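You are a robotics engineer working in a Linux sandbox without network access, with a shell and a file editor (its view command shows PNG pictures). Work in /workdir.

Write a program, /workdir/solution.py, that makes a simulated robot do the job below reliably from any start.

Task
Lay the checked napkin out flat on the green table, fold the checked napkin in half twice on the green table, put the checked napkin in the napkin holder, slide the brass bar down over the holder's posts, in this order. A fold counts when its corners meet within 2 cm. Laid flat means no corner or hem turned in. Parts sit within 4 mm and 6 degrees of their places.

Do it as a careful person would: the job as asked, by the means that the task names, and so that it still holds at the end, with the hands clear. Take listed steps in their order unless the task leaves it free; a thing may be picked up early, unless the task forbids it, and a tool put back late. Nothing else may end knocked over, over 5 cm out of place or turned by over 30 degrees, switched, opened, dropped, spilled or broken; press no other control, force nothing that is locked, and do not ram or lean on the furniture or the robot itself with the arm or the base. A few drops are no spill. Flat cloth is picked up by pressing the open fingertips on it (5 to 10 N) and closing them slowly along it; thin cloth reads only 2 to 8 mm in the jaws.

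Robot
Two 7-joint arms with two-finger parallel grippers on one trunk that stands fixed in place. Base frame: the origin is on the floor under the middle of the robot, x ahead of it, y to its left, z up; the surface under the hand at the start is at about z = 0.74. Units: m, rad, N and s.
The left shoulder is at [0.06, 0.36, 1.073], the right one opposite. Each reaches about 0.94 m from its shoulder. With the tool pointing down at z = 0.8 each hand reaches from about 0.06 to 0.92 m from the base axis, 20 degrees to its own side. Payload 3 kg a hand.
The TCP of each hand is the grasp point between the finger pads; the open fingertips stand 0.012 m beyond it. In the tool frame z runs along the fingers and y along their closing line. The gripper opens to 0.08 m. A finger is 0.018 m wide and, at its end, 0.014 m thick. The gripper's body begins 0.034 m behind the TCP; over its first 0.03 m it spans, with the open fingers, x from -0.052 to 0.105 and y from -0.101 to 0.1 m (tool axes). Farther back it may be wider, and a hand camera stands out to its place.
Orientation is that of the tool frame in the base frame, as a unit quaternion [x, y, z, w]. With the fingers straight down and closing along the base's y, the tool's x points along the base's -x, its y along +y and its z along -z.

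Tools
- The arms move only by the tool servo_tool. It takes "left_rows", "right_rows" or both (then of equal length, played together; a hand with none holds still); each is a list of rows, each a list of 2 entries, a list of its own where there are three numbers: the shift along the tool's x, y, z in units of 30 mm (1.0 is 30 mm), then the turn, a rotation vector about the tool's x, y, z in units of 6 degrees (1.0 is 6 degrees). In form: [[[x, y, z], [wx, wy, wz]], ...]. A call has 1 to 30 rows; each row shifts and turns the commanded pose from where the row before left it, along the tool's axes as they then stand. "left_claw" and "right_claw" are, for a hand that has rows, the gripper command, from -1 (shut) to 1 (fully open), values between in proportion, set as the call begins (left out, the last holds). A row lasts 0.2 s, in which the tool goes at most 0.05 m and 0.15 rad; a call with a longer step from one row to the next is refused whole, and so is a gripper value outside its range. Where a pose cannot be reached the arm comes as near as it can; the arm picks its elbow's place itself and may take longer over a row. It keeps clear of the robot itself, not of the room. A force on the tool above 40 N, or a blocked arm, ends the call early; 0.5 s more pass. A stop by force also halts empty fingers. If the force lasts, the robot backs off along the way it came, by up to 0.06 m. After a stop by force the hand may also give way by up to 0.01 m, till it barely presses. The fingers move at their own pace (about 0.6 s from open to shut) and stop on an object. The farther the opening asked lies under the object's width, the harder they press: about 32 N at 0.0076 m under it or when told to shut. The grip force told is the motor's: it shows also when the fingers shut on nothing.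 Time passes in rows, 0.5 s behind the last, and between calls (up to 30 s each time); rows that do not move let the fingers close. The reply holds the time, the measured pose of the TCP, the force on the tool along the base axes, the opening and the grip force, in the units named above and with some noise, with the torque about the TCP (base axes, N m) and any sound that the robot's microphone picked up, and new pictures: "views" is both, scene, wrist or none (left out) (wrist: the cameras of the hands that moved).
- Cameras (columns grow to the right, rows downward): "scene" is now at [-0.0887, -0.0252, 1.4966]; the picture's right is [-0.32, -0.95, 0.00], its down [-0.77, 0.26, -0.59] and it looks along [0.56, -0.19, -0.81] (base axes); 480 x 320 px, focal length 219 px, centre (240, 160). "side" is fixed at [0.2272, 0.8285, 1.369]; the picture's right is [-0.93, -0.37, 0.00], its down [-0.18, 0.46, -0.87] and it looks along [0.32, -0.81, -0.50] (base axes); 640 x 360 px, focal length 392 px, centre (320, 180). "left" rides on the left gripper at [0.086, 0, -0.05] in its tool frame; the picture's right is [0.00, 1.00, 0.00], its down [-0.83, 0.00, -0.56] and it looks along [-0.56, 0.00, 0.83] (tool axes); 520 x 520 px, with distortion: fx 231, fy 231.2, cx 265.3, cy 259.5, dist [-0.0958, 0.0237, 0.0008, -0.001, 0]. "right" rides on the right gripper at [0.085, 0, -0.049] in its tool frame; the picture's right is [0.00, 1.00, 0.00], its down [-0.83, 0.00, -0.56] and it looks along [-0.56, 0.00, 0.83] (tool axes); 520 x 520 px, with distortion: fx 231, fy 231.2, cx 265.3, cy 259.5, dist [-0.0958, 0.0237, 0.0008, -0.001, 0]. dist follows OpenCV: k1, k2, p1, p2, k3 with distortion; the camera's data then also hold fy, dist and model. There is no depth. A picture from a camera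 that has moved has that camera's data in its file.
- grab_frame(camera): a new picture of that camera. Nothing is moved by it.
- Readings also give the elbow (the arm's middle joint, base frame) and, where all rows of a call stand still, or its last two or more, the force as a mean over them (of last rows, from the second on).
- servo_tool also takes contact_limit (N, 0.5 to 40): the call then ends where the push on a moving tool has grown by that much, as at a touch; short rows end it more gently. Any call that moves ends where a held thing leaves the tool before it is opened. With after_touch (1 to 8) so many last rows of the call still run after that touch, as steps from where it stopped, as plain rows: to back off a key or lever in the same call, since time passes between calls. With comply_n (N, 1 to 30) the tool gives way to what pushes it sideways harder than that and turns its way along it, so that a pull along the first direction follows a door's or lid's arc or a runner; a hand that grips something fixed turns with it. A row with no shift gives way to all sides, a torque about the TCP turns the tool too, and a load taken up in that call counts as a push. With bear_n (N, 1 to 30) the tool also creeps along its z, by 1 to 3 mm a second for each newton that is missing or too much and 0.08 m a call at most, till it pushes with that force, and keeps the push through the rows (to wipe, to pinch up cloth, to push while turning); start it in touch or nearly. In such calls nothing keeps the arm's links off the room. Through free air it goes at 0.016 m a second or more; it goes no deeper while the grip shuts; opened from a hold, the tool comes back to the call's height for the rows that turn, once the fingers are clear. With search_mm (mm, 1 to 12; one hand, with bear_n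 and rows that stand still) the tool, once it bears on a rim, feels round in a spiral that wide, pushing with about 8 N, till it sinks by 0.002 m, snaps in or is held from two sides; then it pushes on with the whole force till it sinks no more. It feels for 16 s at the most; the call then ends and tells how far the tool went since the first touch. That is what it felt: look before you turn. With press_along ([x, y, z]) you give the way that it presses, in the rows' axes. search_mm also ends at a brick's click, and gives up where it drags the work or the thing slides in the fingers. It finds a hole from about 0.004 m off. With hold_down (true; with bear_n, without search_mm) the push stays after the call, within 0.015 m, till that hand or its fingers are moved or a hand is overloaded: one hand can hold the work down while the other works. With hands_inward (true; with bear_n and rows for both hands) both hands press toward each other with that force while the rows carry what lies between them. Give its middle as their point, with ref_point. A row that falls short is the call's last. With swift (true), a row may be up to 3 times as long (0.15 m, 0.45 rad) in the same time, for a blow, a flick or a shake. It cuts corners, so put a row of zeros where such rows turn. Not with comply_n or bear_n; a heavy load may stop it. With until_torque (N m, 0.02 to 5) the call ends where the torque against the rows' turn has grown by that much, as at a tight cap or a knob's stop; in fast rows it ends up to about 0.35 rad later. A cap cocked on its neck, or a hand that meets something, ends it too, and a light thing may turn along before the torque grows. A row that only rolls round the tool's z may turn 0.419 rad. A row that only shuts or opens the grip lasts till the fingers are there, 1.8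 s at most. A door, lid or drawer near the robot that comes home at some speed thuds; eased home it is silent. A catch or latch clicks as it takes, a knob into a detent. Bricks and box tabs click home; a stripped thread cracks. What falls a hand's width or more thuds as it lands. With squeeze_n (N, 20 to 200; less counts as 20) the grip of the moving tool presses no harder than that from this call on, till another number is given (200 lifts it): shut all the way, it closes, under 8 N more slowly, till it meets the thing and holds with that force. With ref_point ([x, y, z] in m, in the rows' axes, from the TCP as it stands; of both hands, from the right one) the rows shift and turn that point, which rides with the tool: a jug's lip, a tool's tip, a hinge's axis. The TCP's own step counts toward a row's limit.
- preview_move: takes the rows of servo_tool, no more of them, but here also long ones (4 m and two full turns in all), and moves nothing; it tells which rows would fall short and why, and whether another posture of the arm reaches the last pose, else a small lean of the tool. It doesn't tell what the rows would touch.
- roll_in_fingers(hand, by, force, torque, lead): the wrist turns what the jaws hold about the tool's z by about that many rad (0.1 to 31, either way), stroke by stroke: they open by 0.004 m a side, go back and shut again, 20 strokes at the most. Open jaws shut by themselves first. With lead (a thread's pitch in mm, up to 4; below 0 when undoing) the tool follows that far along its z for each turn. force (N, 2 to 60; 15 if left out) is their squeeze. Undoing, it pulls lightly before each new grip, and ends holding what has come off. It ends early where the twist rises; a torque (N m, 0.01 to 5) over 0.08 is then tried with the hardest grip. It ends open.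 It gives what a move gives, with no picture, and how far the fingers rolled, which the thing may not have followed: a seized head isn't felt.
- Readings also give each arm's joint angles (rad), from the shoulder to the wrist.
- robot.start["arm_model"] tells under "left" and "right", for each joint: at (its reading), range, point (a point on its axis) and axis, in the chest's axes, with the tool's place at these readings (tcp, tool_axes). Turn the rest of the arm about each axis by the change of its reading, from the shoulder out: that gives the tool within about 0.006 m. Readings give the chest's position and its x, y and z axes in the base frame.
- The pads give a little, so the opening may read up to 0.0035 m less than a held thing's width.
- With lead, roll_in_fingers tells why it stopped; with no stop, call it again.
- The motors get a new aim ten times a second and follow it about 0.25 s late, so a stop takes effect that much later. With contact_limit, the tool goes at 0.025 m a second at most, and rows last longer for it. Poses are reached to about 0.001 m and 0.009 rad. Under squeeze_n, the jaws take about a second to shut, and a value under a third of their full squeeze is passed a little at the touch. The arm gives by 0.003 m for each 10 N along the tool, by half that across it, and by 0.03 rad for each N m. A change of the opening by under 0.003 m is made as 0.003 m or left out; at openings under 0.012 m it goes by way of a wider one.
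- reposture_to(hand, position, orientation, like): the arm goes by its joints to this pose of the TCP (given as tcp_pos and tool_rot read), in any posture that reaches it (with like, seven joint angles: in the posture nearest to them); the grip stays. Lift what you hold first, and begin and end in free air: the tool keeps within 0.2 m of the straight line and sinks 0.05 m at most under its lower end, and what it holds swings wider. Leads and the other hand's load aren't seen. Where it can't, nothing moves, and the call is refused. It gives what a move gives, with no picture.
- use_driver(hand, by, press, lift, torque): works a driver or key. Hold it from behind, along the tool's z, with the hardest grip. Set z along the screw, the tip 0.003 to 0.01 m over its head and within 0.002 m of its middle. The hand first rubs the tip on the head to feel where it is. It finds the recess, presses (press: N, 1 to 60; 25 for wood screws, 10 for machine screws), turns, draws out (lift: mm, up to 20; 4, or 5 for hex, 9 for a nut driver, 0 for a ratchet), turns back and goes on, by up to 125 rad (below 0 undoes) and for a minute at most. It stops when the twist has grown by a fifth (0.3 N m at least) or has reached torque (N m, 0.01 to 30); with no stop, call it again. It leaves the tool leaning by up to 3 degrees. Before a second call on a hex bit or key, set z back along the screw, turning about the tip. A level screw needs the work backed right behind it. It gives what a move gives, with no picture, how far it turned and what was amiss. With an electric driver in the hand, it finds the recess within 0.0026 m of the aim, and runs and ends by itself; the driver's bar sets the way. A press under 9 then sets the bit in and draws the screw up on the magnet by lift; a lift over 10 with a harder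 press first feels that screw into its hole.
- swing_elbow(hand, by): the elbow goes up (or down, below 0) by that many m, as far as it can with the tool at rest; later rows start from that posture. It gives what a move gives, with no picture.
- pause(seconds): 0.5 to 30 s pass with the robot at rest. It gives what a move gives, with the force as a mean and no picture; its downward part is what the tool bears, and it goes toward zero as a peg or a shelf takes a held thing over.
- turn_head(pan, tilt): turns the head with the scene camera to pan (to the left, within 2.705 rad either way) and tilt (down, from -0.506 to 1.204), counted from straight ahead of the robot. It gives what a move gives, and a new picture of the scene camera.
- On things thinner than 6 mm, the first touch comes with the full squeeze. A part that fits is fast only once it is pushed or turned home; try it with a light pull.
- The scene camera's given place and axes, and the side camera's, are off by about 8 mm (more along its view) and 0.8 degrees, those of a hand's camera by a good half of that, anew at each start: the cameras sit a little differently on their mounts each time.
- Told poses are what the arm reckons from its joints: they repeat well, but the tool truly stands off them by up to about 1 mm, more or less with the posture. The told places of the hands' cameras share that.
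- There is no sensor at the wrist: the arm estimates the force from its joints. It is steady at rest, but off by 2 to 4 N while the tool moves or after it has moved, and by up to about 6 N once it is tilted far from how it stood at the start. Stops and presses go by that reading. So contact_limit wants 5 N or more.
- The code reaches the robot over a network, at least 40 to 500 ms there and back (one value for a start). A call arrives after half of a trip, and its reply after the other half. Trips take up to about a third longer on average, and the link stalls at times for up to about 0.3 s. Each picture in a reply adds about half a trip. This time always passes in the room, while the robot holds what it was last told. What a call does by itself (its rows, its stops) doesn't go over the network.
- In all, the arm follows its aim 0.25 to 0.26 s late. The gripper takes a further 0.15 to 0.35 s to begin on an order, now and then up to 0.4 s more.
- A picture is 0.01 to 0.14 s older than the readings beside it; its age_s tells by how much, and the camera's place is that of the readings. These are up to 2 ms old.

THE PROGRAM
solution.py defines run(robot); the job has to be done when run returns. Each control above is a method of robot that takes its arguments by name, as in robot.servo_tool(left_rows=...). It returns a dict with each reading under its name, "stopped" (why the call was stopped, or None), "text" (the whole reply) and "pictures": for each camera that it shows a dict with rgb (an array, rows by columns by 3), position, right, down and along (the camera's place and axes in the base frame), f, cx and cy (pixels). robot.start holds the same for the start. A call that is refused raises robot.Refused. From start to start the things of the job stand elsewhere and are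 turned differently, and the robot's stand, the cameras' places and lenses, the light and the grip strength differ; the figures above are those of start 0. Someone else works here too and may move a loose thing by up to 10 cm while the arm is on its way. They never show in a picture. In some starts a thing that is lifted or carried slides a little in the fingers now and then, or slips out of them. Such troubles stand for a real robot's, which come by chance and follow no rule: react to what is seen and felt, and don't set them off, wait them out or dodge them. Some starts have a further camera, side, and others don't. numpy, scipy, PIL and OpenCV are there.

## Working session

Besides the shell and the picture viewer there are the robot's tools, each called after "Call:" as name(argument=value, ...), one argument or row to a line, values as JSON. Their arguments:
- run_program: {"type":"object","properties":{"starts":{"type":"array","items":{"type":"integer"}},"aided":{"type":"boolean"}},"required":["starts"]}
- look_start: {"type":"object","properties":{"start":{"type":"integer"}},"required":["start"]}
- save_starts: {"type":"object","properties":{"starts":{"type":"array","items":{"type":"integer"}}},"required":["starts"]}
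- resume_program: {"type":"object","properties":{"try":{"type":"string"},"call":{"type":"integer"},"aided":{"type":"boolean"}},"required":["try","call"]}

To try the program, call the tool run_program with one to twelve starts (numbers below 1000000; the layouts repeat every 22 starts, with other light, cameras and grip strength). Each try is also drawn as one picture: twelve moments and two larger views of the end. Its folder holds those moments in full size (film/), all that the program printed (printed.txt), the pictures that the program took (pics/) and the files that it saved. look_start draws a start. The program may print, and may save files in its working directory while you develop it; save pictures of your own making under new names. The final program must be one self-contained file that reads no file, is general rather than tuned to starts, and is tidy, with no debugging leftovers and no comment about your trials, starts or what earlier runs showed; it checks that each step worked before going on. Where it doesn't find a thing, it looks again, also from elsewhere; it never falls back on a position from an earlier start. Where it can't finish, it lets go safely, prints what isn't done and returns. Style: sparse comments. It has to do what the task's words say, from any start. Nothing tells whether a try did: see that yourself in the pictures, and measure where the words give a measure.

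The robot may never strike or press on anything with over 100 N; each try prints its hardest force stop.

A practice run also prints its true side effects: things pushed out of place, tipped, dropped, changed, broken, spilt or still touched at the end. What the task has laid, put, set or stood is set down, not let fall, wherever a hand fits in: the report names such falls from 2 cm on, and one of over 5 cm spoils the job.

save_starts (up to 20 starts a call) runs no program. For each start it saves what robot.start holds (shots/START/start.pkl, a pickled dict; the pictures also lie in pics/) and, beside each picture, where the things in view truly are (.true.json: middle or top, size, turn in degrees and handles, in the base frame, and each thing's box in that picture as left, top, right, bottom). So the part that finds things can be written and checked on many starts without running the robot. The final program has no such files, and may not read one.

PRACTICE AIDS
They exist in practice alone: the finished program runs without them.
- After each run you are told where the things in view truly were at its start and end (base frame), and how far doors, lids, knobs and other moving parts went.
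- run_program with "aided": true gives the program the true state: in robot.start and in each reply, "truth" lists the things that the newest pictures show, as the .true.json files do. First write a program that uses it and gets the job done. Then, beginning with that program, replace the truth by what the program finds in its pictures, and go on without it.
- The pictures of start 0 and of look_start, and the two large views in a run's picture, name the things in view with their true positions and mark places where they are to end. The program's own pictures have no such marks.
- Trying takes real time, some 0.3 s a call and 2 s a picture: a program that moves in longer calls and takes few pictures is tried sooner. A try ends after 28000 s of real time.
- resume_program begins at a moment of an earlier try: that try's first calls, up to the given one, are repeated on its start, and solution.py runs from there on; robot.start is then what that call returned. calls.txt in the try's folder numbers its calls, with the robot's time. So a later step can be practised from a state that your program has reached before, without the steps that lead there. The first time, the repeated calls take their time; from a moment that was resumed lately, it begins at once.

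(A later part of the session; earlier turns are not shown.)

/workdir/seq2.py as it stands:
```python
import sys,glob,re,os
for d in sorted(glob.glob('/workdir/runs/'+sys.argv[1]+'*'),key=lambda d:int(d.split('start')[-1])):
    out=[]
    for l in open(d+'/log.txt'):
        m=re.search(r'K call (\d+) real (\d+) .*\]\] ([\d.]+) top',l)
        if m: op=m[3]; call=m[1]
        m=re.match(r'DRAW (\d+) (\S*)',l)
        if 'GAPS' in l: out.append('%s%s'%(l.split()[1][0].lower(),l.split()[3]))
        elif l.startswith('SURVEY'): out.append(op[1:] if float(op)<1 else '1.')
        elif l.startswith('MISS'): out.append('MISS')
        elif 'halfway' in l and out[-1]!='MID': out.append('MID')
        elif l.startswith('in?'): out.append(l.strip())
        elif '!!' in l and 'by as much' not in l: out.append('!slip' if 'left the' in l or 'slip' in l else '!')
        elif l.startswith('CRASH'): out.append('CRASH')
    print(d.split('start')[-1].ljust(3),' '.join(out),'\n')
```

Call:
run_program(
  starts=[2,3,4,5,6,7,8,9,10,11,14,16],
  aided=true,
)

```text
start 2: the program ran to its end; ended at 911 s after 476 calls; force stops 4, the hardest at 40 N; side effects: none; picture: runs/129_start2/film.png
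truly, at the start (base frame, m): checked napkin middle [0.547, -0.731, 0.76], its own corners [[0.65, -0.701, 0.741], [0.567, -0.777, 0.741], [0.573, -0.781, 0.778], [0.492, -0.62, 0.741]], 26% lying open; green table top [0.596, -0.3, 0.74], turned -90.0 degrees; napkin holder top [0.442, -0.02, 0.756], turned -90.0 degrees; brass bar middle [0.277, -0.02, 0.757], turned -90.0 degrees; napkin holder middle [0.442, -0.02, 0.784], turned -90.0 degrees; slim maple board middle [0.405, -0.02, 0.745], turned -90.0 degrees
truly, at the end (base frame, m): checked napkin middle [0.698, -0.379, 0.745], its own corners [[0.783, -0.5, 0.744], [0.738, -0.482, 0.742], [0.488, -0.376, 0.741], [0.655, -0.2, 0.742]], 58% lying open; green table top [0.596, -0.3, 0.74], turned -90.0 degrees; napkin holder top [0.442, -0.02, 0.756], turned -90.0 degrees; brass bar middle [0.277, -0.02, 0.757], turned -90.0 degrees; napkin holder middle [0.442, -0.02, 0.784], turned -90.0 degrees
Stopped: the napkin did not come to lie flat. Not done: laying the napkin flat, folding it twice, putting it in the holder, sliding the bar over the posts.

start 3: the program ran to its end; ended at 886 s after 496 calls; force stops 6, the hardest at 43 N; side effects: none; picture: runs/129_start3/film.png
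truly, at the start (base frame, m): checked napkin middle [0.598, -0.76, 0.76], its own corners [[0.698, -0.708, 0.741], [0.639, -0.82, 0.741], [0.624, -0.823, 0.756], [0.471, -0.656, 0.741]], 29% lying open; green table top [0.596, -0.3, 0.74], turned -90.0 degrees; napkin holder top [0.442, -0.02, 0.756], turned -90.0 degrees; brass bar middle [0.277, -0.02, 0.757], turned -90.0 degrees; napkin holder middle [0.442, -0.02, 0.784], turned -90.0 degrees; slim maple board middle [0.405, -0.02, 0.745], turned -90.0 degrees
truly, at the end (base frame, m): checked napkin middle [0.649, -0.356, 0.744], its own corners [[0.66, -0.179, 0.745], [0.464, -0.26, 0.756], [0.563, -0.567, 0.741], [0.802, -0.465, 0.751]], 80% lying open; green table top [0.596, -0.3, 0.74], turned -90.0 degrees; napkin holder top [0.442, -0.02, 0.756], turned -90.0 degrees; brass bar middle [0.277, -0.02, 0.757], turned -90.0 degrees; napkin holder middle [0.442, -0.02, 0.784], turned -90.0 degrees
Stopped: the napkin did not come to lie flat. Not done: laying the napkin flat, folding it twice, putting it in the holder, sliding the bar over the posts.

start 4: the program ran to its end; ended at 896 s after 518 calls; force stops 3, the hardest at 40 N; side effects: none; picture: runs/129_start4/film.png
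truly, at the start (base frame, m): checked napkin middle [0.512, -0.759, 0.76], its own corners [[0.605, -0.699, 0.741], [0.573, -0.81, 0.742], [0.557, -0.847, 0.756], [0.433, -0.661, 0.741]], 26% lying open; green table top [0.596, -0.35, 0.74], turned -90.0 degrees; napkin holder top [0.442, -0.07, 0.756], turned -90.0 degrees; brass bar middle [0.258, 0.023, 0.757], turned -99.0 degrees; napkin holder middle [0.442, -0.07, 0.784], turned -90.0 degrees; slim maple board middle [0.405, -0.07, 0.745], turned -90.0 degrees
truly, at the end (base frame, m): checked napkin middle [0.583, -0.579, 0.753], its own corners [[0.623, -0.478, 0.764], [0.568, -0.502, 0.773], [0.538, -0.49, 0.741], [0.598, -0.485, 0.741]], 25% lying open; green table top [0.596, -0.35, 0.74], turned -90.0 degrees; napkin holder top [0.442, -0.07, 0.756], turned -90.0 degrees; brass bar middle [0.258, 0.023, 0.757], turned -99.0 degrees
Stopped: the napkin did not come to lie flat. Not done: laying the napkin flat, folding it twice, putting it in the holder, sliding the bar over the posts.

start 5: the program ran to its end; ended at 697 s after 370 calls; force stops 10, the hardest at 40 N; side effects: none; picture: runs/129_start5/film.png
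truly, at the start (base frame, m): checked napkin middle [0.522, -0.798, 0.762], its own corners [[0.618, -0.765, 0.741], [0.561, -0.866, 0.741], [0.542, -0.876, 0.783], [0.425, -0.684, 0.741]], 27% lying open; green table top [0.596, -0.35, 0.74], turned -90.0 degrees; napkin holder top [0.442, -0.07, 0.756], turned -90.0 degrees; brass bar middle [0.277, -0.07, 0.757], turned -90.0 degrees; napkin holder middle [0.442, -0.07, 0.784], turned -90.0 degrees; slim maple board middle [0.405, -0.07, 0.745], turned -90.0 degrees
truly, at the end (base frame, m): checked napkin middle [0.564, -0.51, 0.752], its own corners [[0.503, -0.569, 0.743], [0.439, -0.355, 0.746], [0.548, -0.457, 0.764], [0.607, -0.635, 0.747]], 41% lying open; green table top [0.596, -0.35, 0.74], turned -90.0 degrees; napkin holder top [0.442, -0.072, 0.756], turned -90.0 degrees; brass bar middle [0.277, -0.07, 0.757], turned -90.0 degrees
Stopped: the napkin did not come to lie flat. Not done: laying the napkin flat, folding it twice, putting it in the holder, sliding the bar over the posts.

start 6: the program ran to its end; ended at 818 s after 445 calls; force stops 0; side effects: none; picture: runs/129_start6/film.png
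truly, at the start (base frame, m): checked napkin middle [0.574, -0.739, 0.761], its own corners [[0.666, -0.684, 0.743], [0.623, -0.794, 0.74], [0.603, -0.833, 0.766], [0.486, -0.656, 0.741]], 23% lying open; green table top [0.646, -0.3, 0.74], turned -90.0 degrees; napkin holder top [0.492, -0.02, 0.756], turned -90.0 degrees; brass bar middle [0.315, 0.0, 0.757], turned -94.0 degrees; napkin holder middle [0.492, -0.02, 0.784], turned -90.0 degrees; slim maple board middle [0.455, -0.02, 0.745], turned -90.0 degrees
truly, at the end (base frame, m): checked napkin middle [0.736, -0.364, 0.747], its own corners [[0.543, -0.357, 0.751], [0.811, -0.536, 0.741], [0.762, -0.455, 0.741], [0.678, -0.2, 0.743]], 56% lying open; green table top [0.646, -0.3, 0.74], turned -90.0 degrees; napkin holder top [0.492, -0.02, 0.756], turned -90.0 degrees; brass bar middle [0.315, 0.0, 0.757], turned -94.0 degrees
Stopped: the napkin did not come to lie flat. Not done: laying the napkin flat, folding it twice, putting it in the holder, sliding the bar over the posts.

start 7: the program ran to its end; ended at 844 s after 451 calls; force stops 8, the hardest at 40 N; side effects: none; picture: runs/129_start7/film.png
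truly, at the start (base frame, m): checked napkin middle [0.591, -0.734, 0.761], its own corners [[0.691, -0.693, 0.741], [0.62, -0.771, 0.74], [0.615, -0.762, 0.786], [0.457, -0.628, 0.741]], 29% lying open; green table top [0.596, -0.3, 0.74], turned -90.0 degrees; napkin holder top [0.442, -0.02, 0.756], turned -90.0 degrees; brass bar middle [0.267, 0.074, 0.757], turned -103.0 degrees; napkin holder middle [0.442, -0.02, 0.784], turned -90.0 degrees; slim maple board middle [0.405, -0.02, 0.745], turned -90.0 degrees
truly, at the end (base frame, m): checked napkin middle [0.448, -0.388, 0.75], its own corners [[0.383, -0.226, 0.746], [0.509, -0.325, 0.749], [0.466, -0.512, 0.764], [0.344, -0.32, 0.742]], 38% lying open; green table top [0.596, -0.3, 0.74], turned -90.0 degrees; napkin holder top [0.442, -0.02, 0.756], turned -90.0 degrees; brass bar middle [0.267, 0.074, 0.757], turned -103.0 degrees; napkin holder middle [0.442, -0.02, 0.784], turned -90.0 degrees
Stopped: the napkin did not come to lie flat. Not done: laying the napkin flat, folding it twice, putting it in the holder, sliding the bar over the posts.

start 8: the program ran to its end; ended at 851 s after 472 calls; force stops 1, the hardest at 40 N; side effects: none; picture: runs/129_start8/film.png
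truly, at the start (base frame, m): checked napkin middle [0.583, -0.72, 0.763], its own corners [[0.674, -0.669, 0.741], [0.669, -0.782, 0.741], [0.634, -0.823, 0.755], [0.493, -0.645, 0.741]], 27% lying open; green table top [0.646, -0.3, 0.74], turned -90.0 degrees; napkin holder top [0.492, -0.02, 0.756], turned -90.0 degrees; brass bar middle [0.327, -0.02, 0.757], turned -90.0 degrees; napkin holder middle [0.492, -0.02, 0.784], turned -90.0 degrees; slim maple board middle [0.455, -0.02, 0.745], turned -90.0 degrees
truly, at the end (base frame, m): checked napkin middle [0.57, -0.418, 0.744], its own corners [[0.363, -0.336, 0.741], [0.522, -0.633, 0.741], [0.731, -0.514, 0.742], [0.58, -0.233, 0.741]], 74% lying open; green table top [0.646, -0.3, 0.74], turned -90.0 degrees; napkin holder top [0.492, -0.02, 0.756], turned -90.0 degrees; brass bar middle [0.327, -0.02, 0.757], turned -90.0 degrees
Stopped: the napkin did not come to lie flat. Not done: laying the napkin flat, folding it twice, putting it in the holder, sliding the bar over the posts.

start 9: the program ran to its end; ended at 797 s after 428 calls; force stops 1, the hardest at 40 N; side effects: none; picture: runs/129_start9/film.png
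truly, at the start (base frame, m): checked napkin middle [0.631, -0.789, 0.763], its own corners [[0.723, -0.776, 0.747], [0.648, -0.866, 0.741], [0.667, -0.858, 0.761], [0.587, -0.676, 0.741]], 21% lying open; green table top [0.596, -0.35, 0.74], turned -90.0 degrees; napkin holder top [0.442, -0.07, 0.756], turned -90.0 degrees; brass bar middle [0.277, -0.07, 0.757], turned -90.0 degrees; napkin holder middle [0.442, -0.07, 0.784], turned -90.0 degrees; slim maple board middle [0.405, -0.07, 0.745], turned -90.0 degrees
truly, at the end (base frame, m): checked napkin middle [0.608, -0.416, 0.743], its own corners [[0.62, -0.233, 0.746], [0.42, -0.349, 0.763], [0.534, -0.633, 0.741], [0.746, -0.52, 0.753]], 82% lying open; green table top [0.596, -0.35, 0.74], turned -90.0 degrees; napkin holder top [0.442, -0.07, 0.756], turned -90.0 degrees; brass bar middle [0.277, -0.07, 0.757], turned -90.0 degrees
Stopped: the napkin did not come to lie flat. Not done: laying the napkin flat, folding it twice, putting it in the holder, sliding the bar over the posts.

start 10: the program ran to its end; ended at 895 s after 498 calls; force stops 0; side effects: none; picture: runs/129_start10/film.png
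truly, at the start (base frame, m): checked napkin middle [0.623, -0.721, 0.76], its own corners [[0.719, -0.656, 0.741], [0.673, -0.779, 0.757], [0.659, -0.769, 0.754], [0.512, -0.626, 0.741]], 28% lying open; green table top [0.646, -0.3, 0.74], turned -90.0 degrees; napkin holder top [0.492, -0.02, 0.756], turned -90.0 degrees; brass bar middle [0.316, 0.005, 0.757], turned -76.0 degrees; napkin holder middle [0.492, -0.02, 0.784], turned -90.0 degrees; slim maple board middle [0.455, -0.02, 0.745], turned -90.0 degrees
truly, at the end (base frame, m): checked napkin middle [0.735, -0.216, 0.744], its own corners [[0.763, -0.098, 0.753], [0.744, -0.111, 0.745], [0.754, -0.112, 0.741], [0.754, -0.117, 0.755]], 27% lying open; green table top [0.646, -0.3, 0.74], turned -90.0 degrees; napkin holder top [0.492, -0.02, 0.756], turned -90.0 degrees; brass bar middle [0.316, 0.005, 0.757], turned -76.0 degrees; napkin holder middle [0.492, -0.02, 0.784], turned -90.0 degrees
Stopped: the napkin did not come to lie flat. Not done: laying the napkin flat, folding it twice, putting it in the holder, sliding the bar over the posts.

start 11: the program ran to its end; ended at 1115 s after 575 calls; force stops 9, the hardest at 40 N; side effects: none; picture: runs/129_start11/film.png
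truly, at the start (base frame, m): checked napkin middle [0.56, -0.775, 0.759], its own corners [[0.645, -0.724, 0.741], [0.623, -0.835, 0.761], [0.604, -0.877, 0.741], [0.488, -0.697, 0.741]], 27% lying open; green table top [0.596, -0.35, 0.74], turned -90.0 degrees; napkin holder top [0.442, -0.07, 0.756], turned -90.0 degrees; brass bar middle [0.277, -0.07, 0.757], turned -90.0 degrees; napkin holder middle [0.442, -0.07, 0.784], turned -90.0 degrees; slim maple board middle [0.405, -0.07, 0.745], turned -90.0 degrees
truly, at the end (base frame, m): checked napkin middle [0.438, -0.072, 0.759], its own corners [[0.506, -0.152, 0.757], [0.519, -0.14, 0.76], [0.521, -0.144, 0.758], [0.522, -0.151, 0.757]], 25% lying open; green table top [0.596, -0.35, 0.74], turned -90.0 degrees; napkin holder top [0.442, -0.07, 0.756], turned -90.0 degrees; brass bar middle [0.443, -0.07, 0.781], turned -90.0 degrees; napkin holder middle [0.442, -0.07, 0.784], turned -90.0 degrees; slim maple board middle [0.405, -0.07, 0.745], turned -90.0 degrees

start 14: the program ran to its end; ended at 568 s after 304 calls; force stops 0; side effects: none; picture: runs/129_start14/film.png
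truly, at the start (base frame, m): checked napkin middle [0.552, -0.694, 0.764], its own corners [[0.648, -0.698, 0.741], [0.555, -0.765, 0.742], [0.533, -0.778, 0.76], [0.522, -0.577, 0.741]], 29% lying open; green table top [0.646, -0.3, 0.74], turned -90.0 degrees; napkin holder top [0.492, -0.02, 0.756], turned -90.0 degrees; brass bar middle [0.322, 0.056, 0.757], turned -104.0 degrees; napkin holder middle [0.492, -0.02, 0.784], turned -90.0 degrees; slim maple board middle [0.455, -0.02, 0.745], turned -90.0 degrees
truly, at the end (base frame, m): checked napkin middle [0.492, -0.022, 0.759], its own corners [[0.566, -0.1, 0.757], [0.576, -0.099, 0.758], [0.575, -0.097, 0.761], [0.571, -0.094, 0.763]], 26% lying open; green table top [0.646, -0.3, 0.74], turned -90.0 degrees; napkin holder top [0.492, -0.02, 0.756], turned -90.0 degrees; brass bar middle [0.491, -0.018, 0.781], turned -90.0 degrees; napkin holder middle [0.492, -0.02, 0.784], turned -90.0 degrees; slim maple board middle [0.455, -0.02, 0.745], turned -90.0 degrees

start 16: the program ran to its end; ended at 824 s after 485 calls; force stops 6, the hardest at 40 N; side effects: none; picture: runs/129_start16/film.png
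truly, at the start (base frame, m): checked napkin middle [0.564, -0.756, 0.763], its own corners [[0.65, -0.679, 0.748], [0.62, -0.808, 0.742], [0.639, -0.786, 0.76], [0.477, -0.66, 0.741]], 22% lying open; green table top [0.596, -0.35, 0.74], turned -90.0 degrees; napkin holder top [0.442, -0.07, 0.756], turned -90.0 degrees; brass bar middle [0.276, 0.016, 0.757], turned -98.0 degrees; napkin holder middle [0.442, -0.07, 0.784], turned -90.0 degrees; slim maple board middle [0.405, -0.07, 0.745], turned -90.0 degrees
truly, at the end (base frame, m): checked napkin middle [0.638, -0.321, 0.748], its own corners [[0.701, -0.514, 0.741], [0.539, -0.434, 0.747], [0.584, -0.205, 0.744], [0.548, -0.256, 0.741]], 42% lying open; green table top [0.596, -0.35, 0.74], turned -90.0 degrees; napkin holder top [0.442, -0.07, 0.756], turned -90.0 degrees; brass bar middle [0.276, 0.016, 0.757], turned -98.0 degrees
Stopped: the napkin did not come to lie flat. Not done: laying the napkin flat, folding it twice, putting it in the holder, sliding the bar over the posts.
```

```bash
cd /workdir; python3 seq2.py 129 | cut -c1-700; python3 t23.py 129 | cut -c1-150; grep -c "leant" runs/129_*/log.txt | tr '\n' ' '; grep HOLDERMOVED runs/129_*/log.txt
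```

```text
2   .26 .31 .38 .37 .43 .4 .51 .63 .59 .81 .81 .81 .81 .56 .56 MISS .57 .63 .85 .87 .88 .93 ! ! ! ! .93 .77 .69 .98 MID f22 .51 .36 .58 

3   .29 .45 .48 .56 .7 .99 MID f4 f4 l26 f31 .27 .33 .43 .53 .62 ! .64 .7 !slip .32 .65 .68 ! .74 .51 ! ! ! ! .54 .69 .96 .96 .96 .97 .97 .8 

4   .26 .39 ! .39 .46 .5 .57 .72 .67 .79 ! .82 .83 .63 ! .73 .71 .69 .69 .71 .71 .72 !slip MISS .65 .36 .46 .63 .66 .96 MID f10 f11 !slip l45 f32 .28 .25 

5   .27 .58 .35 .36 .29 .24 .21 .21 .22 .22 .3 .31 .35 .4 ! ! ! .42 .53 .43 ! .43 ! ! ! ! ! ! .38 .41 .51 .41 

6   .23 .29 .43 .37 !slip MISS .38 .28 .41 .42 .81 .84 .66 .93 .93 .98 MID f4 f3 l42 f23 .27 .23 .31 .37 .36 .3 .34 .34 .43 .56 

7   .29 .4 ! ! ! ! ! .41 .44 .72 .7 ! .7 .73 .95 .96 .97 MID f12 f11 !slip l36 f37 .28 .29 .24 .29 ! .43 .42 .33 .38 .39 ! .49 .4 .39 .38 

8   .27 .3 .27 .25 .27 .39 .37 .57 .51 .48 .54 .58 ! ! .6 .6 .5 !slip MISS .51 .7 .88 .68 .7 .72 .85 .98 .98 ! .99 .99 .89 .74 

9   .21 .3 ! .26 .27 .25 .31 .33 .28 .31 .35 .31 .3 .28 .36 .39 .37 .35 .68 .69 ! ! ! .91 .94 .95 .95 .82 

10  .28 .4 .4 .38 .85 .72 .97 MID f17 f17 l25 f22 f23 .26 .26 .35 .38 .63 .71 .71 .96 .97 .97 ! ! ! .83 .72 .78 .99 MID f19 f19 l42 f23 .27 

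11  .27 .41 ! .39 .57 .48 .46 ! ! .6 ! ! ! ! ! ! .52 .36 .35 .35 .4 .37 .38 .46 .5 .76 .8 .7 .7 .71 .89 .98 MID .99 MID f4 f3 l38 f16 f16 f15 s18 in? 0.155 0.157 0.094 

14  .29 .38 .39 .71 .63 .72 .64 .79 .92 .97 MID f9 f10 l28 f15 f14 f14 s10 in? 0.155 0.159 0.090 

16  .22 .28 .37 .29 .27 .48 .42 .63 ! ! ! ! .67 .64 .77 .86 ! ! .96 .95 .95 ! ! .96 .84 .7 .96 .99 .99 MID f11 f12 l54 f23 .27 .26 .27 .28 .41 .42 

10 110 0.85 in  51 side   6 z24 -> out   72 side   6 | in  57 side  20 z 1 -> out   43 side  21 gaps [0.0021, 0.0018] chord -69 0.277 0.97 
10 293 0.71 in  43 side  20 z 5 -> out   46 side  28 | in  41 side  19 z 1 -> out   21 side  -2 gaps [0.0021, 0.0018] chord -56 0.272 0.96 
10 380 0.83 in  54 side  21 z 1 -> out   29 side  20 | in  57 side   7 z13 -> out   42 side   7 gaps [0.0021, 0.0018] chord -62 0.285 0.78 far
11 328 0.80 in  42 side  17 z 1 -> out   31 side   9 | in  40 side  15 z 6 -> out   30 side  16 gaps [0.0019, 0.0019] chord -65 0.296 0.70 
14 93 0.71 in  45 side   6 z 1 -> out   62 side   2 | in  54 side  18 z10 -> out   37 side  17 gaps [0.0017, 0.0017] chord -65 0.220 0.72 
16 284 0.84 in  58 side  21 z 1 -> out   44 side  14 | in  58 side  20 z 1 -> out   48 side  15 gaps [0.0016, 0.002] chord -62 0.288 0.96 
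t2 155 0.63 in  57 side  19 z 1 -> out   39 side  15 | in  -2 side  19 z 1 -> out    5 side  41 gaps [0.0018, 0.0018] chord -62 0.232 0.81 
t2 365 0.77 in  56 side  19 z 1 -> out   44 side   6 | in  57 side  20 z 1 -> out   46 side  16 gaps [0.0018, 0.0018] chord -66 0.288 0.98 
t3 88 0.56 in -15 side  -2 z12 -> out -189 side   0 | in  53 side  17 z10 -> out   41 side  17 gaps [0.0019, 0.0022] chord -86 0.297 0.99 
t3 324 0.65 in  32 side -16 z 3 -> out   41 side  -3 | in  59 side -26 z 2 -> out   27 side -44 gaps [0.0015, 0.0022] chord -75 0.253 0.74 
t3 389 0.54 in  40 side  32 z15 -> out   43 side  36 | in  56 side  16 z 5 -> out   52 side  -4 gaps [0.0028, 0.0019] chord -68 0.271 0.96 
t4 139 0.72 in  57 side  20 z 1 -> out   38 side  15 | in  56 side  19 z 1 -> out   42 side  18 gaps [0.0025, 0.0021] chord -38 0.287 0.79 
t4 195 0.83 in  56 side  20 z 2 -> out   44 side  21 | in  56 side  21 z 1 -> out   44 side  10 gaps [0.0025, 0.0021] chord -65 0.284 0.73 
t4 239 0.71 in  36 side  20 z 4 -> out   20 side  14 | in  38 side  18 z 1 -> out   27 side  13 gaps [0.0021, 0.0021] chord -73 0.278 0.69 far
t4 282 0.71 in  39 side  21 z 1 -> out   22 side  18 | in  40 side  19 z 1 -> out   36 side  10 gaps [0.0019, 0.0021] chord -59 0.288 0.72 
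t4 386 0.63 in  53 side  19 z 9 -> out   67 side  -4 | in  51 side  10 z23 -> out   44 side -10 gaps [0.0019, 0.0019] chord -66 0.317 0.96 
t6 176 0.84 in  54 side  22 z 1 -> out   58 side   6 | in  52 side  17 z 1 -> out   34 side  17 gaps [0.0022, 0.0022] chord -63 0.274 0.93 
t7 108 0.72 in  57 side  24 z 1 -> out   66 side  -2 | in  54 side  20 z 4 -> out   34 side  12 gaps [0.0018, 0.0021] chord -91 0.302 0.70 
t7 140 0.70 in  58 side  21 z 1 -> out   47 side  22 | in  55 side  19 z 1 -> out   51 side  13 gaps [0.0021, 0.0015] chord -58 0.287 0.95 far
t8 328 0.88 in  50 side  14 z15 -> out   41 side   5 | in  56 side  17 z 6 -> out   43 side  14 gaps [0.0026, 0.0021] chord -69 0.279 0.70 
t8 358 0.70 in  55 side  20 z 1 -> out   46 side  16 | in  55 side  13 z 9 -> out   56 side   5 gaps [0.0019, 0.0019] chord -64 0.290 0.85 far
t9 339 0.68 in  60 side   9 z 1 -> out   58 side   4 | in  51 side  16 z12 -> out   45 side  10 gaps [0.002, 0.002] chord -66 0.272 0.91 
runs/129_start10/log.txt:0 runs/129_start11/log.txt:0 runs/129_start14/log.txt:0 runs/129_start16/log.txt:0 runs/129_start2/log.txt:0 runs/129_start3/log.txt:0 runs/129_start4/log.txt:0 runs/129_start5/log.txt:0 runs/129_start6/log.txt:0 runs/129_start7/log.txt:0 runs/129_start8/log.txt:0 runs/129_start9/log.txt:0 
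```

```bash
cd /workdir && for f in runs/129_*/log.txt; do if grep -q GAPS $f; then echo $f; grep "GAPS\|in?\|folded?\|smooth \|MISS" $f | cut -c1-170; fi; done
```

```text
runs/129_start10/log.txt
folded? 0.1731 0.3441 fill 0.970
   GAPS FOLDED max 17 21[-4, 17, -23] 30[-8, 5, 0] top 0.764 at [0.563, -0.409]
   smooth 0.75
folded? 0.1742 0.3467 fill 0.959
   GAPS FOLDED max 17 21[17, 2, -22] 30[6, 5, 0] top 0.763 at [0.663, -0.269]
   smooth 0.73
   GAPS loose max 25 10[-3, -9, -15] 20[3, -4, -23] 21[6, 5, -8] 30[-13, 14, 0] 31[-10, 23, 15] 32[-16, 18, 23] top 0.774 at [0.733, -0.217]
folded? 0.1782 0.1785 fill 0.942
   GAPS FOLDED max 22 10[-21, -4, -2] 20[-16, 1, -7] 21[5, 6, -5] 30[-6, 10, 7] 31[15, 15, 9] 32[10, 9, 14] top 0.765 at [0.734, -0.215]
   smooth 0.48
folded? 0.1802 0.1807 fill 0.929
   GAPS FOLDED max 23 10[5, -22, -3] 20[-1, -16, -8] 21[-6, 6, -5] 30[-10, -7, 6] 31[-15, 15, 9] 32[-9, 9, 14] top 0.765 at [0.742, -0.016]
folded? 0.1743 0.3434 fill 0.973
   GAPS FOLDED max 19 21[4, 18, -13] 30[-11, 8, 0] top 0.757 at [0.563, -0.409]
   smooth 0.74
folded? 0.1744 0.3453 fill 0.963
   GAPS FOLDED max 19 21[18, -6, -13] 30[10, 8, 0] top 0.757 at [0.66, -0.268]
   smooth 0.72
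   GAPS loose max 42 10[-22, 5, -11] 20[-13, 9, -16] 21[9, 4, -5] 30[-36, 21, 6] 31[-14, 16, 17] 32[-23, 11, 22] top 0.775 at [0.735, -0.215]
folded? 0.1757 0.1882 fill 0.937
   GAPS FOLDED max 23 10[-23, 4, -8] 20[-14, 9, -12] 21[9, 5, -4] 30[-16, 13, 2] 31[7, 10, 10] 32[-2, 5, 14] top 0.766 at [0.735, -0.216]
runs/129_start11/log.txt
folded? 0.1733 0.3435 fill 0.967
   GAPS FOLDED max 4 21[2, 0, 0] 30[3, 3, 10] top 0.757 at [0.564, -0.435]
   smooth 0.74
folded? 0.1730 0.3443 fill 0.963
   GAPS FOLDED max 3 21[-1, -3, 0] 30[1, -2, 10] top 0.756 at [0.6, -0.323]
   smooth 0.75
   GAPS loose max 38 10[36, 3, -20] 20[38, 4, -20] 21[2, 1, 0] 30[25, -2, 3] 31[-10, -6, 23] 32[-12, -7, 23] top 0.764 at [0.674, -0.279]
folded? 0.1752 0.1761 fill 0.977
   GAPS FOLDED max 16 10[11, 6, -9] 20[14, 8, -9] 21[3, 1, 0] 30[15, 0, 1] 31[4, -6, 10] 32[1, -7, 10] top 0.756 at [0.672, -0.279]
   smooth 0.31
folded? 0.1741 0.1774 fill 0.975
   GAPS FOLDED max 16 10[-8, 12, -9] 20[-9, 14, -9] 21[-1, 2, 0] 30[0, 15, 1] 31[7, 3, 10] 32[8, 2, 10] top 0.756 at [0.696, -0.071]
   smooth 0.31
folded? 0.1746 0.1766 fill 0.972
   GAPS FOLDED max 15 10[-11, 7, -9] 20[-13, 8, -9] 21[-2, 1, 0] 30[-7, 13, 1] 31[4, 6, 10] 32[5, 5, 10] top 0.756 at [0.696, -0.072]
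   smooth 0.34
   GAPS STOWED max 18 10[17, -5, 3] 20[17, -1, 1] 21[0, 4, -2] 30[15, 6, 0] 31[-2, 11, -3] 32[-2, 7, -1] top 0.774 at [0.438, -0.072]
in? 0.155 0.157 0.094
   smooth 0.75
runs/129_start14/log.txt
folded? 0.1742 0.3440 fill 0.966
   GAPS FOLDED max 9 10[5, 8, 5] 32[-4, -4, 0] top 0.756 at [0.559, -0.399]
   smooth 0.75
folded? 0.1736 0.3452 fill 0.967
   GAPS FOLDED max 10 10[7, -6, 4] 32[-3, 4, 0] top 0.756 at [0.662, -0.27]
   smooth 0.73
   GAPS loose max 28 10[28, -7, -16] 20[23, -8, -22] 21[-4, -1, -6] 30[20, -5, -22] 31[-8, 2, -6] 32[-4, 3, 0] top 0.763 at [0.729, -0.219]
folded? 0.1723 0.1758 fill 0.970
   GAPS FOLDED max 15 10[15, -1, -6] 20[10, -1, -8] 21[-4, 0, -2] 30[7, 2, -8] 31[-8, 3, -2] 32[-4, 3, 0] top 0.753 at [0.728, -0.218]
   smooth 0.39
folded? 0.1740 0.1769 fill 0.972
   GAPS FOLDED max 14 10[0, 14, -6] 20[1, 10, -9] 21[1, -4, -3] 30[-2, 7, -9] 31[-2, -8, -3] 32[-3, -4, 0] top 0.753 at [0.746, -0.02]
   smooth 0.33
folded? 0.1721 0.1755 fill 0.975
   GAPS FOLDED max 14 10[-8, 12, -7] 20[-5, 8, -9] 21[3, -4, -2] 30[-5, 4, -9] 31[2, -8, -2] 32[-1, -4, 0] top 0.753 at [0.746, -0.022]
   smooth 0.33
   GAPS STOWED max 10 10[9, 3, 1] 20[9, 1, 4] 21[0, -2, 3] 30[7, -3, 6] 31[-2, -7, 5] 32[-2, -4, 2] top 0.772 at [0.492, -0.022]
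in? 0.155 0.159 0.090
   smooth 0.75
runs/129_start16/log.txt
folded? 0.1747 0.3439 fill 0.967
   GAPS FOLDED max 11 10[6, -10, -4] 32[0, 2, -2] top 0.757 at [0.56, -0.435]
   smooth 0.73
folded? 0.1734 0.3436 fill 0.973
   GAPS FOLDED max 12 10[-11, -4, -4] 32[3, -1, -1] top 0.756 at [0.597, -0.324]
   smooth 0.74
   GAPS loose max 54 10[-8, -4, -2] 20[-34, 3, 16] 21[-26, 7, 18] 30[-54, 2, 9] 31[-46, 6, 11] 32[-20, 0, -7] top 0.77 at [0.673, -0.279]
folded? 0.1772 0.1861 fill 0.929
   GAPS FOLDED max 23 10[-8, -6, 0] 20[14, -2, 9] 21[22, 4, 9] 30[-7, 3, 20] 31[1, 9, 20] 32[-21, 6, 11] top 0.764 at [0.676, -0.277]
runs/129_start2/log.txt
MISS
folded? 0.1730 0.3484 fill 0.956
   GAPS FOLDED max 22 10[19, -12, -3] 32[4, 8, -4] top 0.757 at [0.56, -0.412]
runs/129_start3/log.txt
folded? 0.1724 0.3455 fill 0.964
   GAPS FOLDED max 4 10[-2, 0, 0] 32[4, -1, 3] top 0.756 at [0.566, -0.411]
   smooth 0.72
folded? 0.1732 0.3446 fill 0.963
   GAPS FOLDED max 4 10[1, 0, -1] 32[-1, -4, 3] top 0.755 at [0.628, -0.297]
   smooth 0.72
   GAPS loose max 26 10[5, 15, -4] 20[24, -2, -23] 21[19, -17, -19] 30[23, -5, -21] 31[18, -19, -17] 32[-1, -3, 2] top 0.766 at [0.697, -0.248]
folded? 0.1762 0.1843 fill 0.942
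   GAPS FOLDED max 31 10[-14, 0, 5] 20[-29, 2, -4] 21[-15, 2, -9] 30[-31, -3, -4] 31[-16, -3, -9] 32[-1, -5, 0] top 0.757 at [0.701, -0.245]
runs/129_start4/log.txt
MISS
folded? 0.1717 0.3446 fill 0.970
   GAPS FOLDED max 10 10[-5, 4, -1] 32[8, -6, 0] top 0.756 at [0.563, -0.434]
   smooth 0.71
folded? 0.1719 0.3434 fill 0.967
   GAPS FOLDED max 11 10[5, 4, -2] 32[-7, -9, 0] top 0.756 at [0.598, -0.324]
   smooth 0.69
   GAPS loose max 45 10[-45, 6, 5] 20[-21, 8, -17] 21[23, 2, -22] 30[-23, 0, -17] 31[21, -6, -22] 32[-2, -8, 0] top 0.771 at [0.676, -0.277]
folded? 0.1716 0.1918 fill 0.932
   GAPS FOLDED max 32 10[-32, 3, 16] 20[-27, 8, 0] 21[5, 6, -16] 30[-29, 1, 0] 31[3, -2, -16] 32[-2, -8, 0] top 0.763 at [0.679, -0.282]
runs/129_start6/log.txt
MISS
folded? 0.1755 0.3423 fill 0.957
   GAPS FOLDED max 4 21[1, 4, 2] 30[0, 1, 2] top 0.754 at [0.564, -0.406]
   smooth 0.74
folded? 0.1739 0.3444 fill 0.955
   GAPS FOLDED max 3 21[3, -1, 2] 30[0, 0, 1] top 0.753 at [0.656, -0.269]
   smooth 0.75
   GAPS loose max 42 10[35, -9, -24] 20[41, -8, -21] 21[6, 1, 3] 30[21, -3, -4] 31[-14, 6, 20] 32[-20, 5, 17] top 0.767 at [0.724, -0.218]
folded? 0.1740 0.1776 fill 0.967
   GAPS FOLDED max 23 10[15, -2, -17] 20[23, 1, -16] 21[8, 2, 1] 30[14, -1, -2] 31[-1, 0, 15] 32[-9, -2, 14] top 0.759 at [0.721, -0.219]
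   smooth 0.14
runs/129_start7/log.txt
folded? 0.1742 0.3462 fill 0.956
   GAPS FOLDED max 12 10[-5, 10, 0] 32[1, -12, 0] top 0.754 at [0.563, -0.402]
   smooth 0.75
folded? 0.1718 0.3450 fill 0.967
   GAPS FOLDED max 11 10[11, 0, 0] 32[-11, 0, 0] top 0.753 at [0.627, -0.294]
   smooth 0.75
   GAPS loose max 36 10[-21, 8, -11] 20[14, 18, -19] 21[35, 10, -8] 30[5, 16, -19] 31[26, 8, -8] 32[-9, -2, 0] top 0.761 at [0.698, -0.244]
folded? 0.1790 0.1926 fill 0.919
   GAPS FOLDED max 37 10[-25, 3, -8] 20[9, 19, -12] 21[33, 17, -4] 30[-1, 17, -12] 31[23, 14, -4] 32[-10, -2, 0] top 0.761 at [0.696, -0.245]
```

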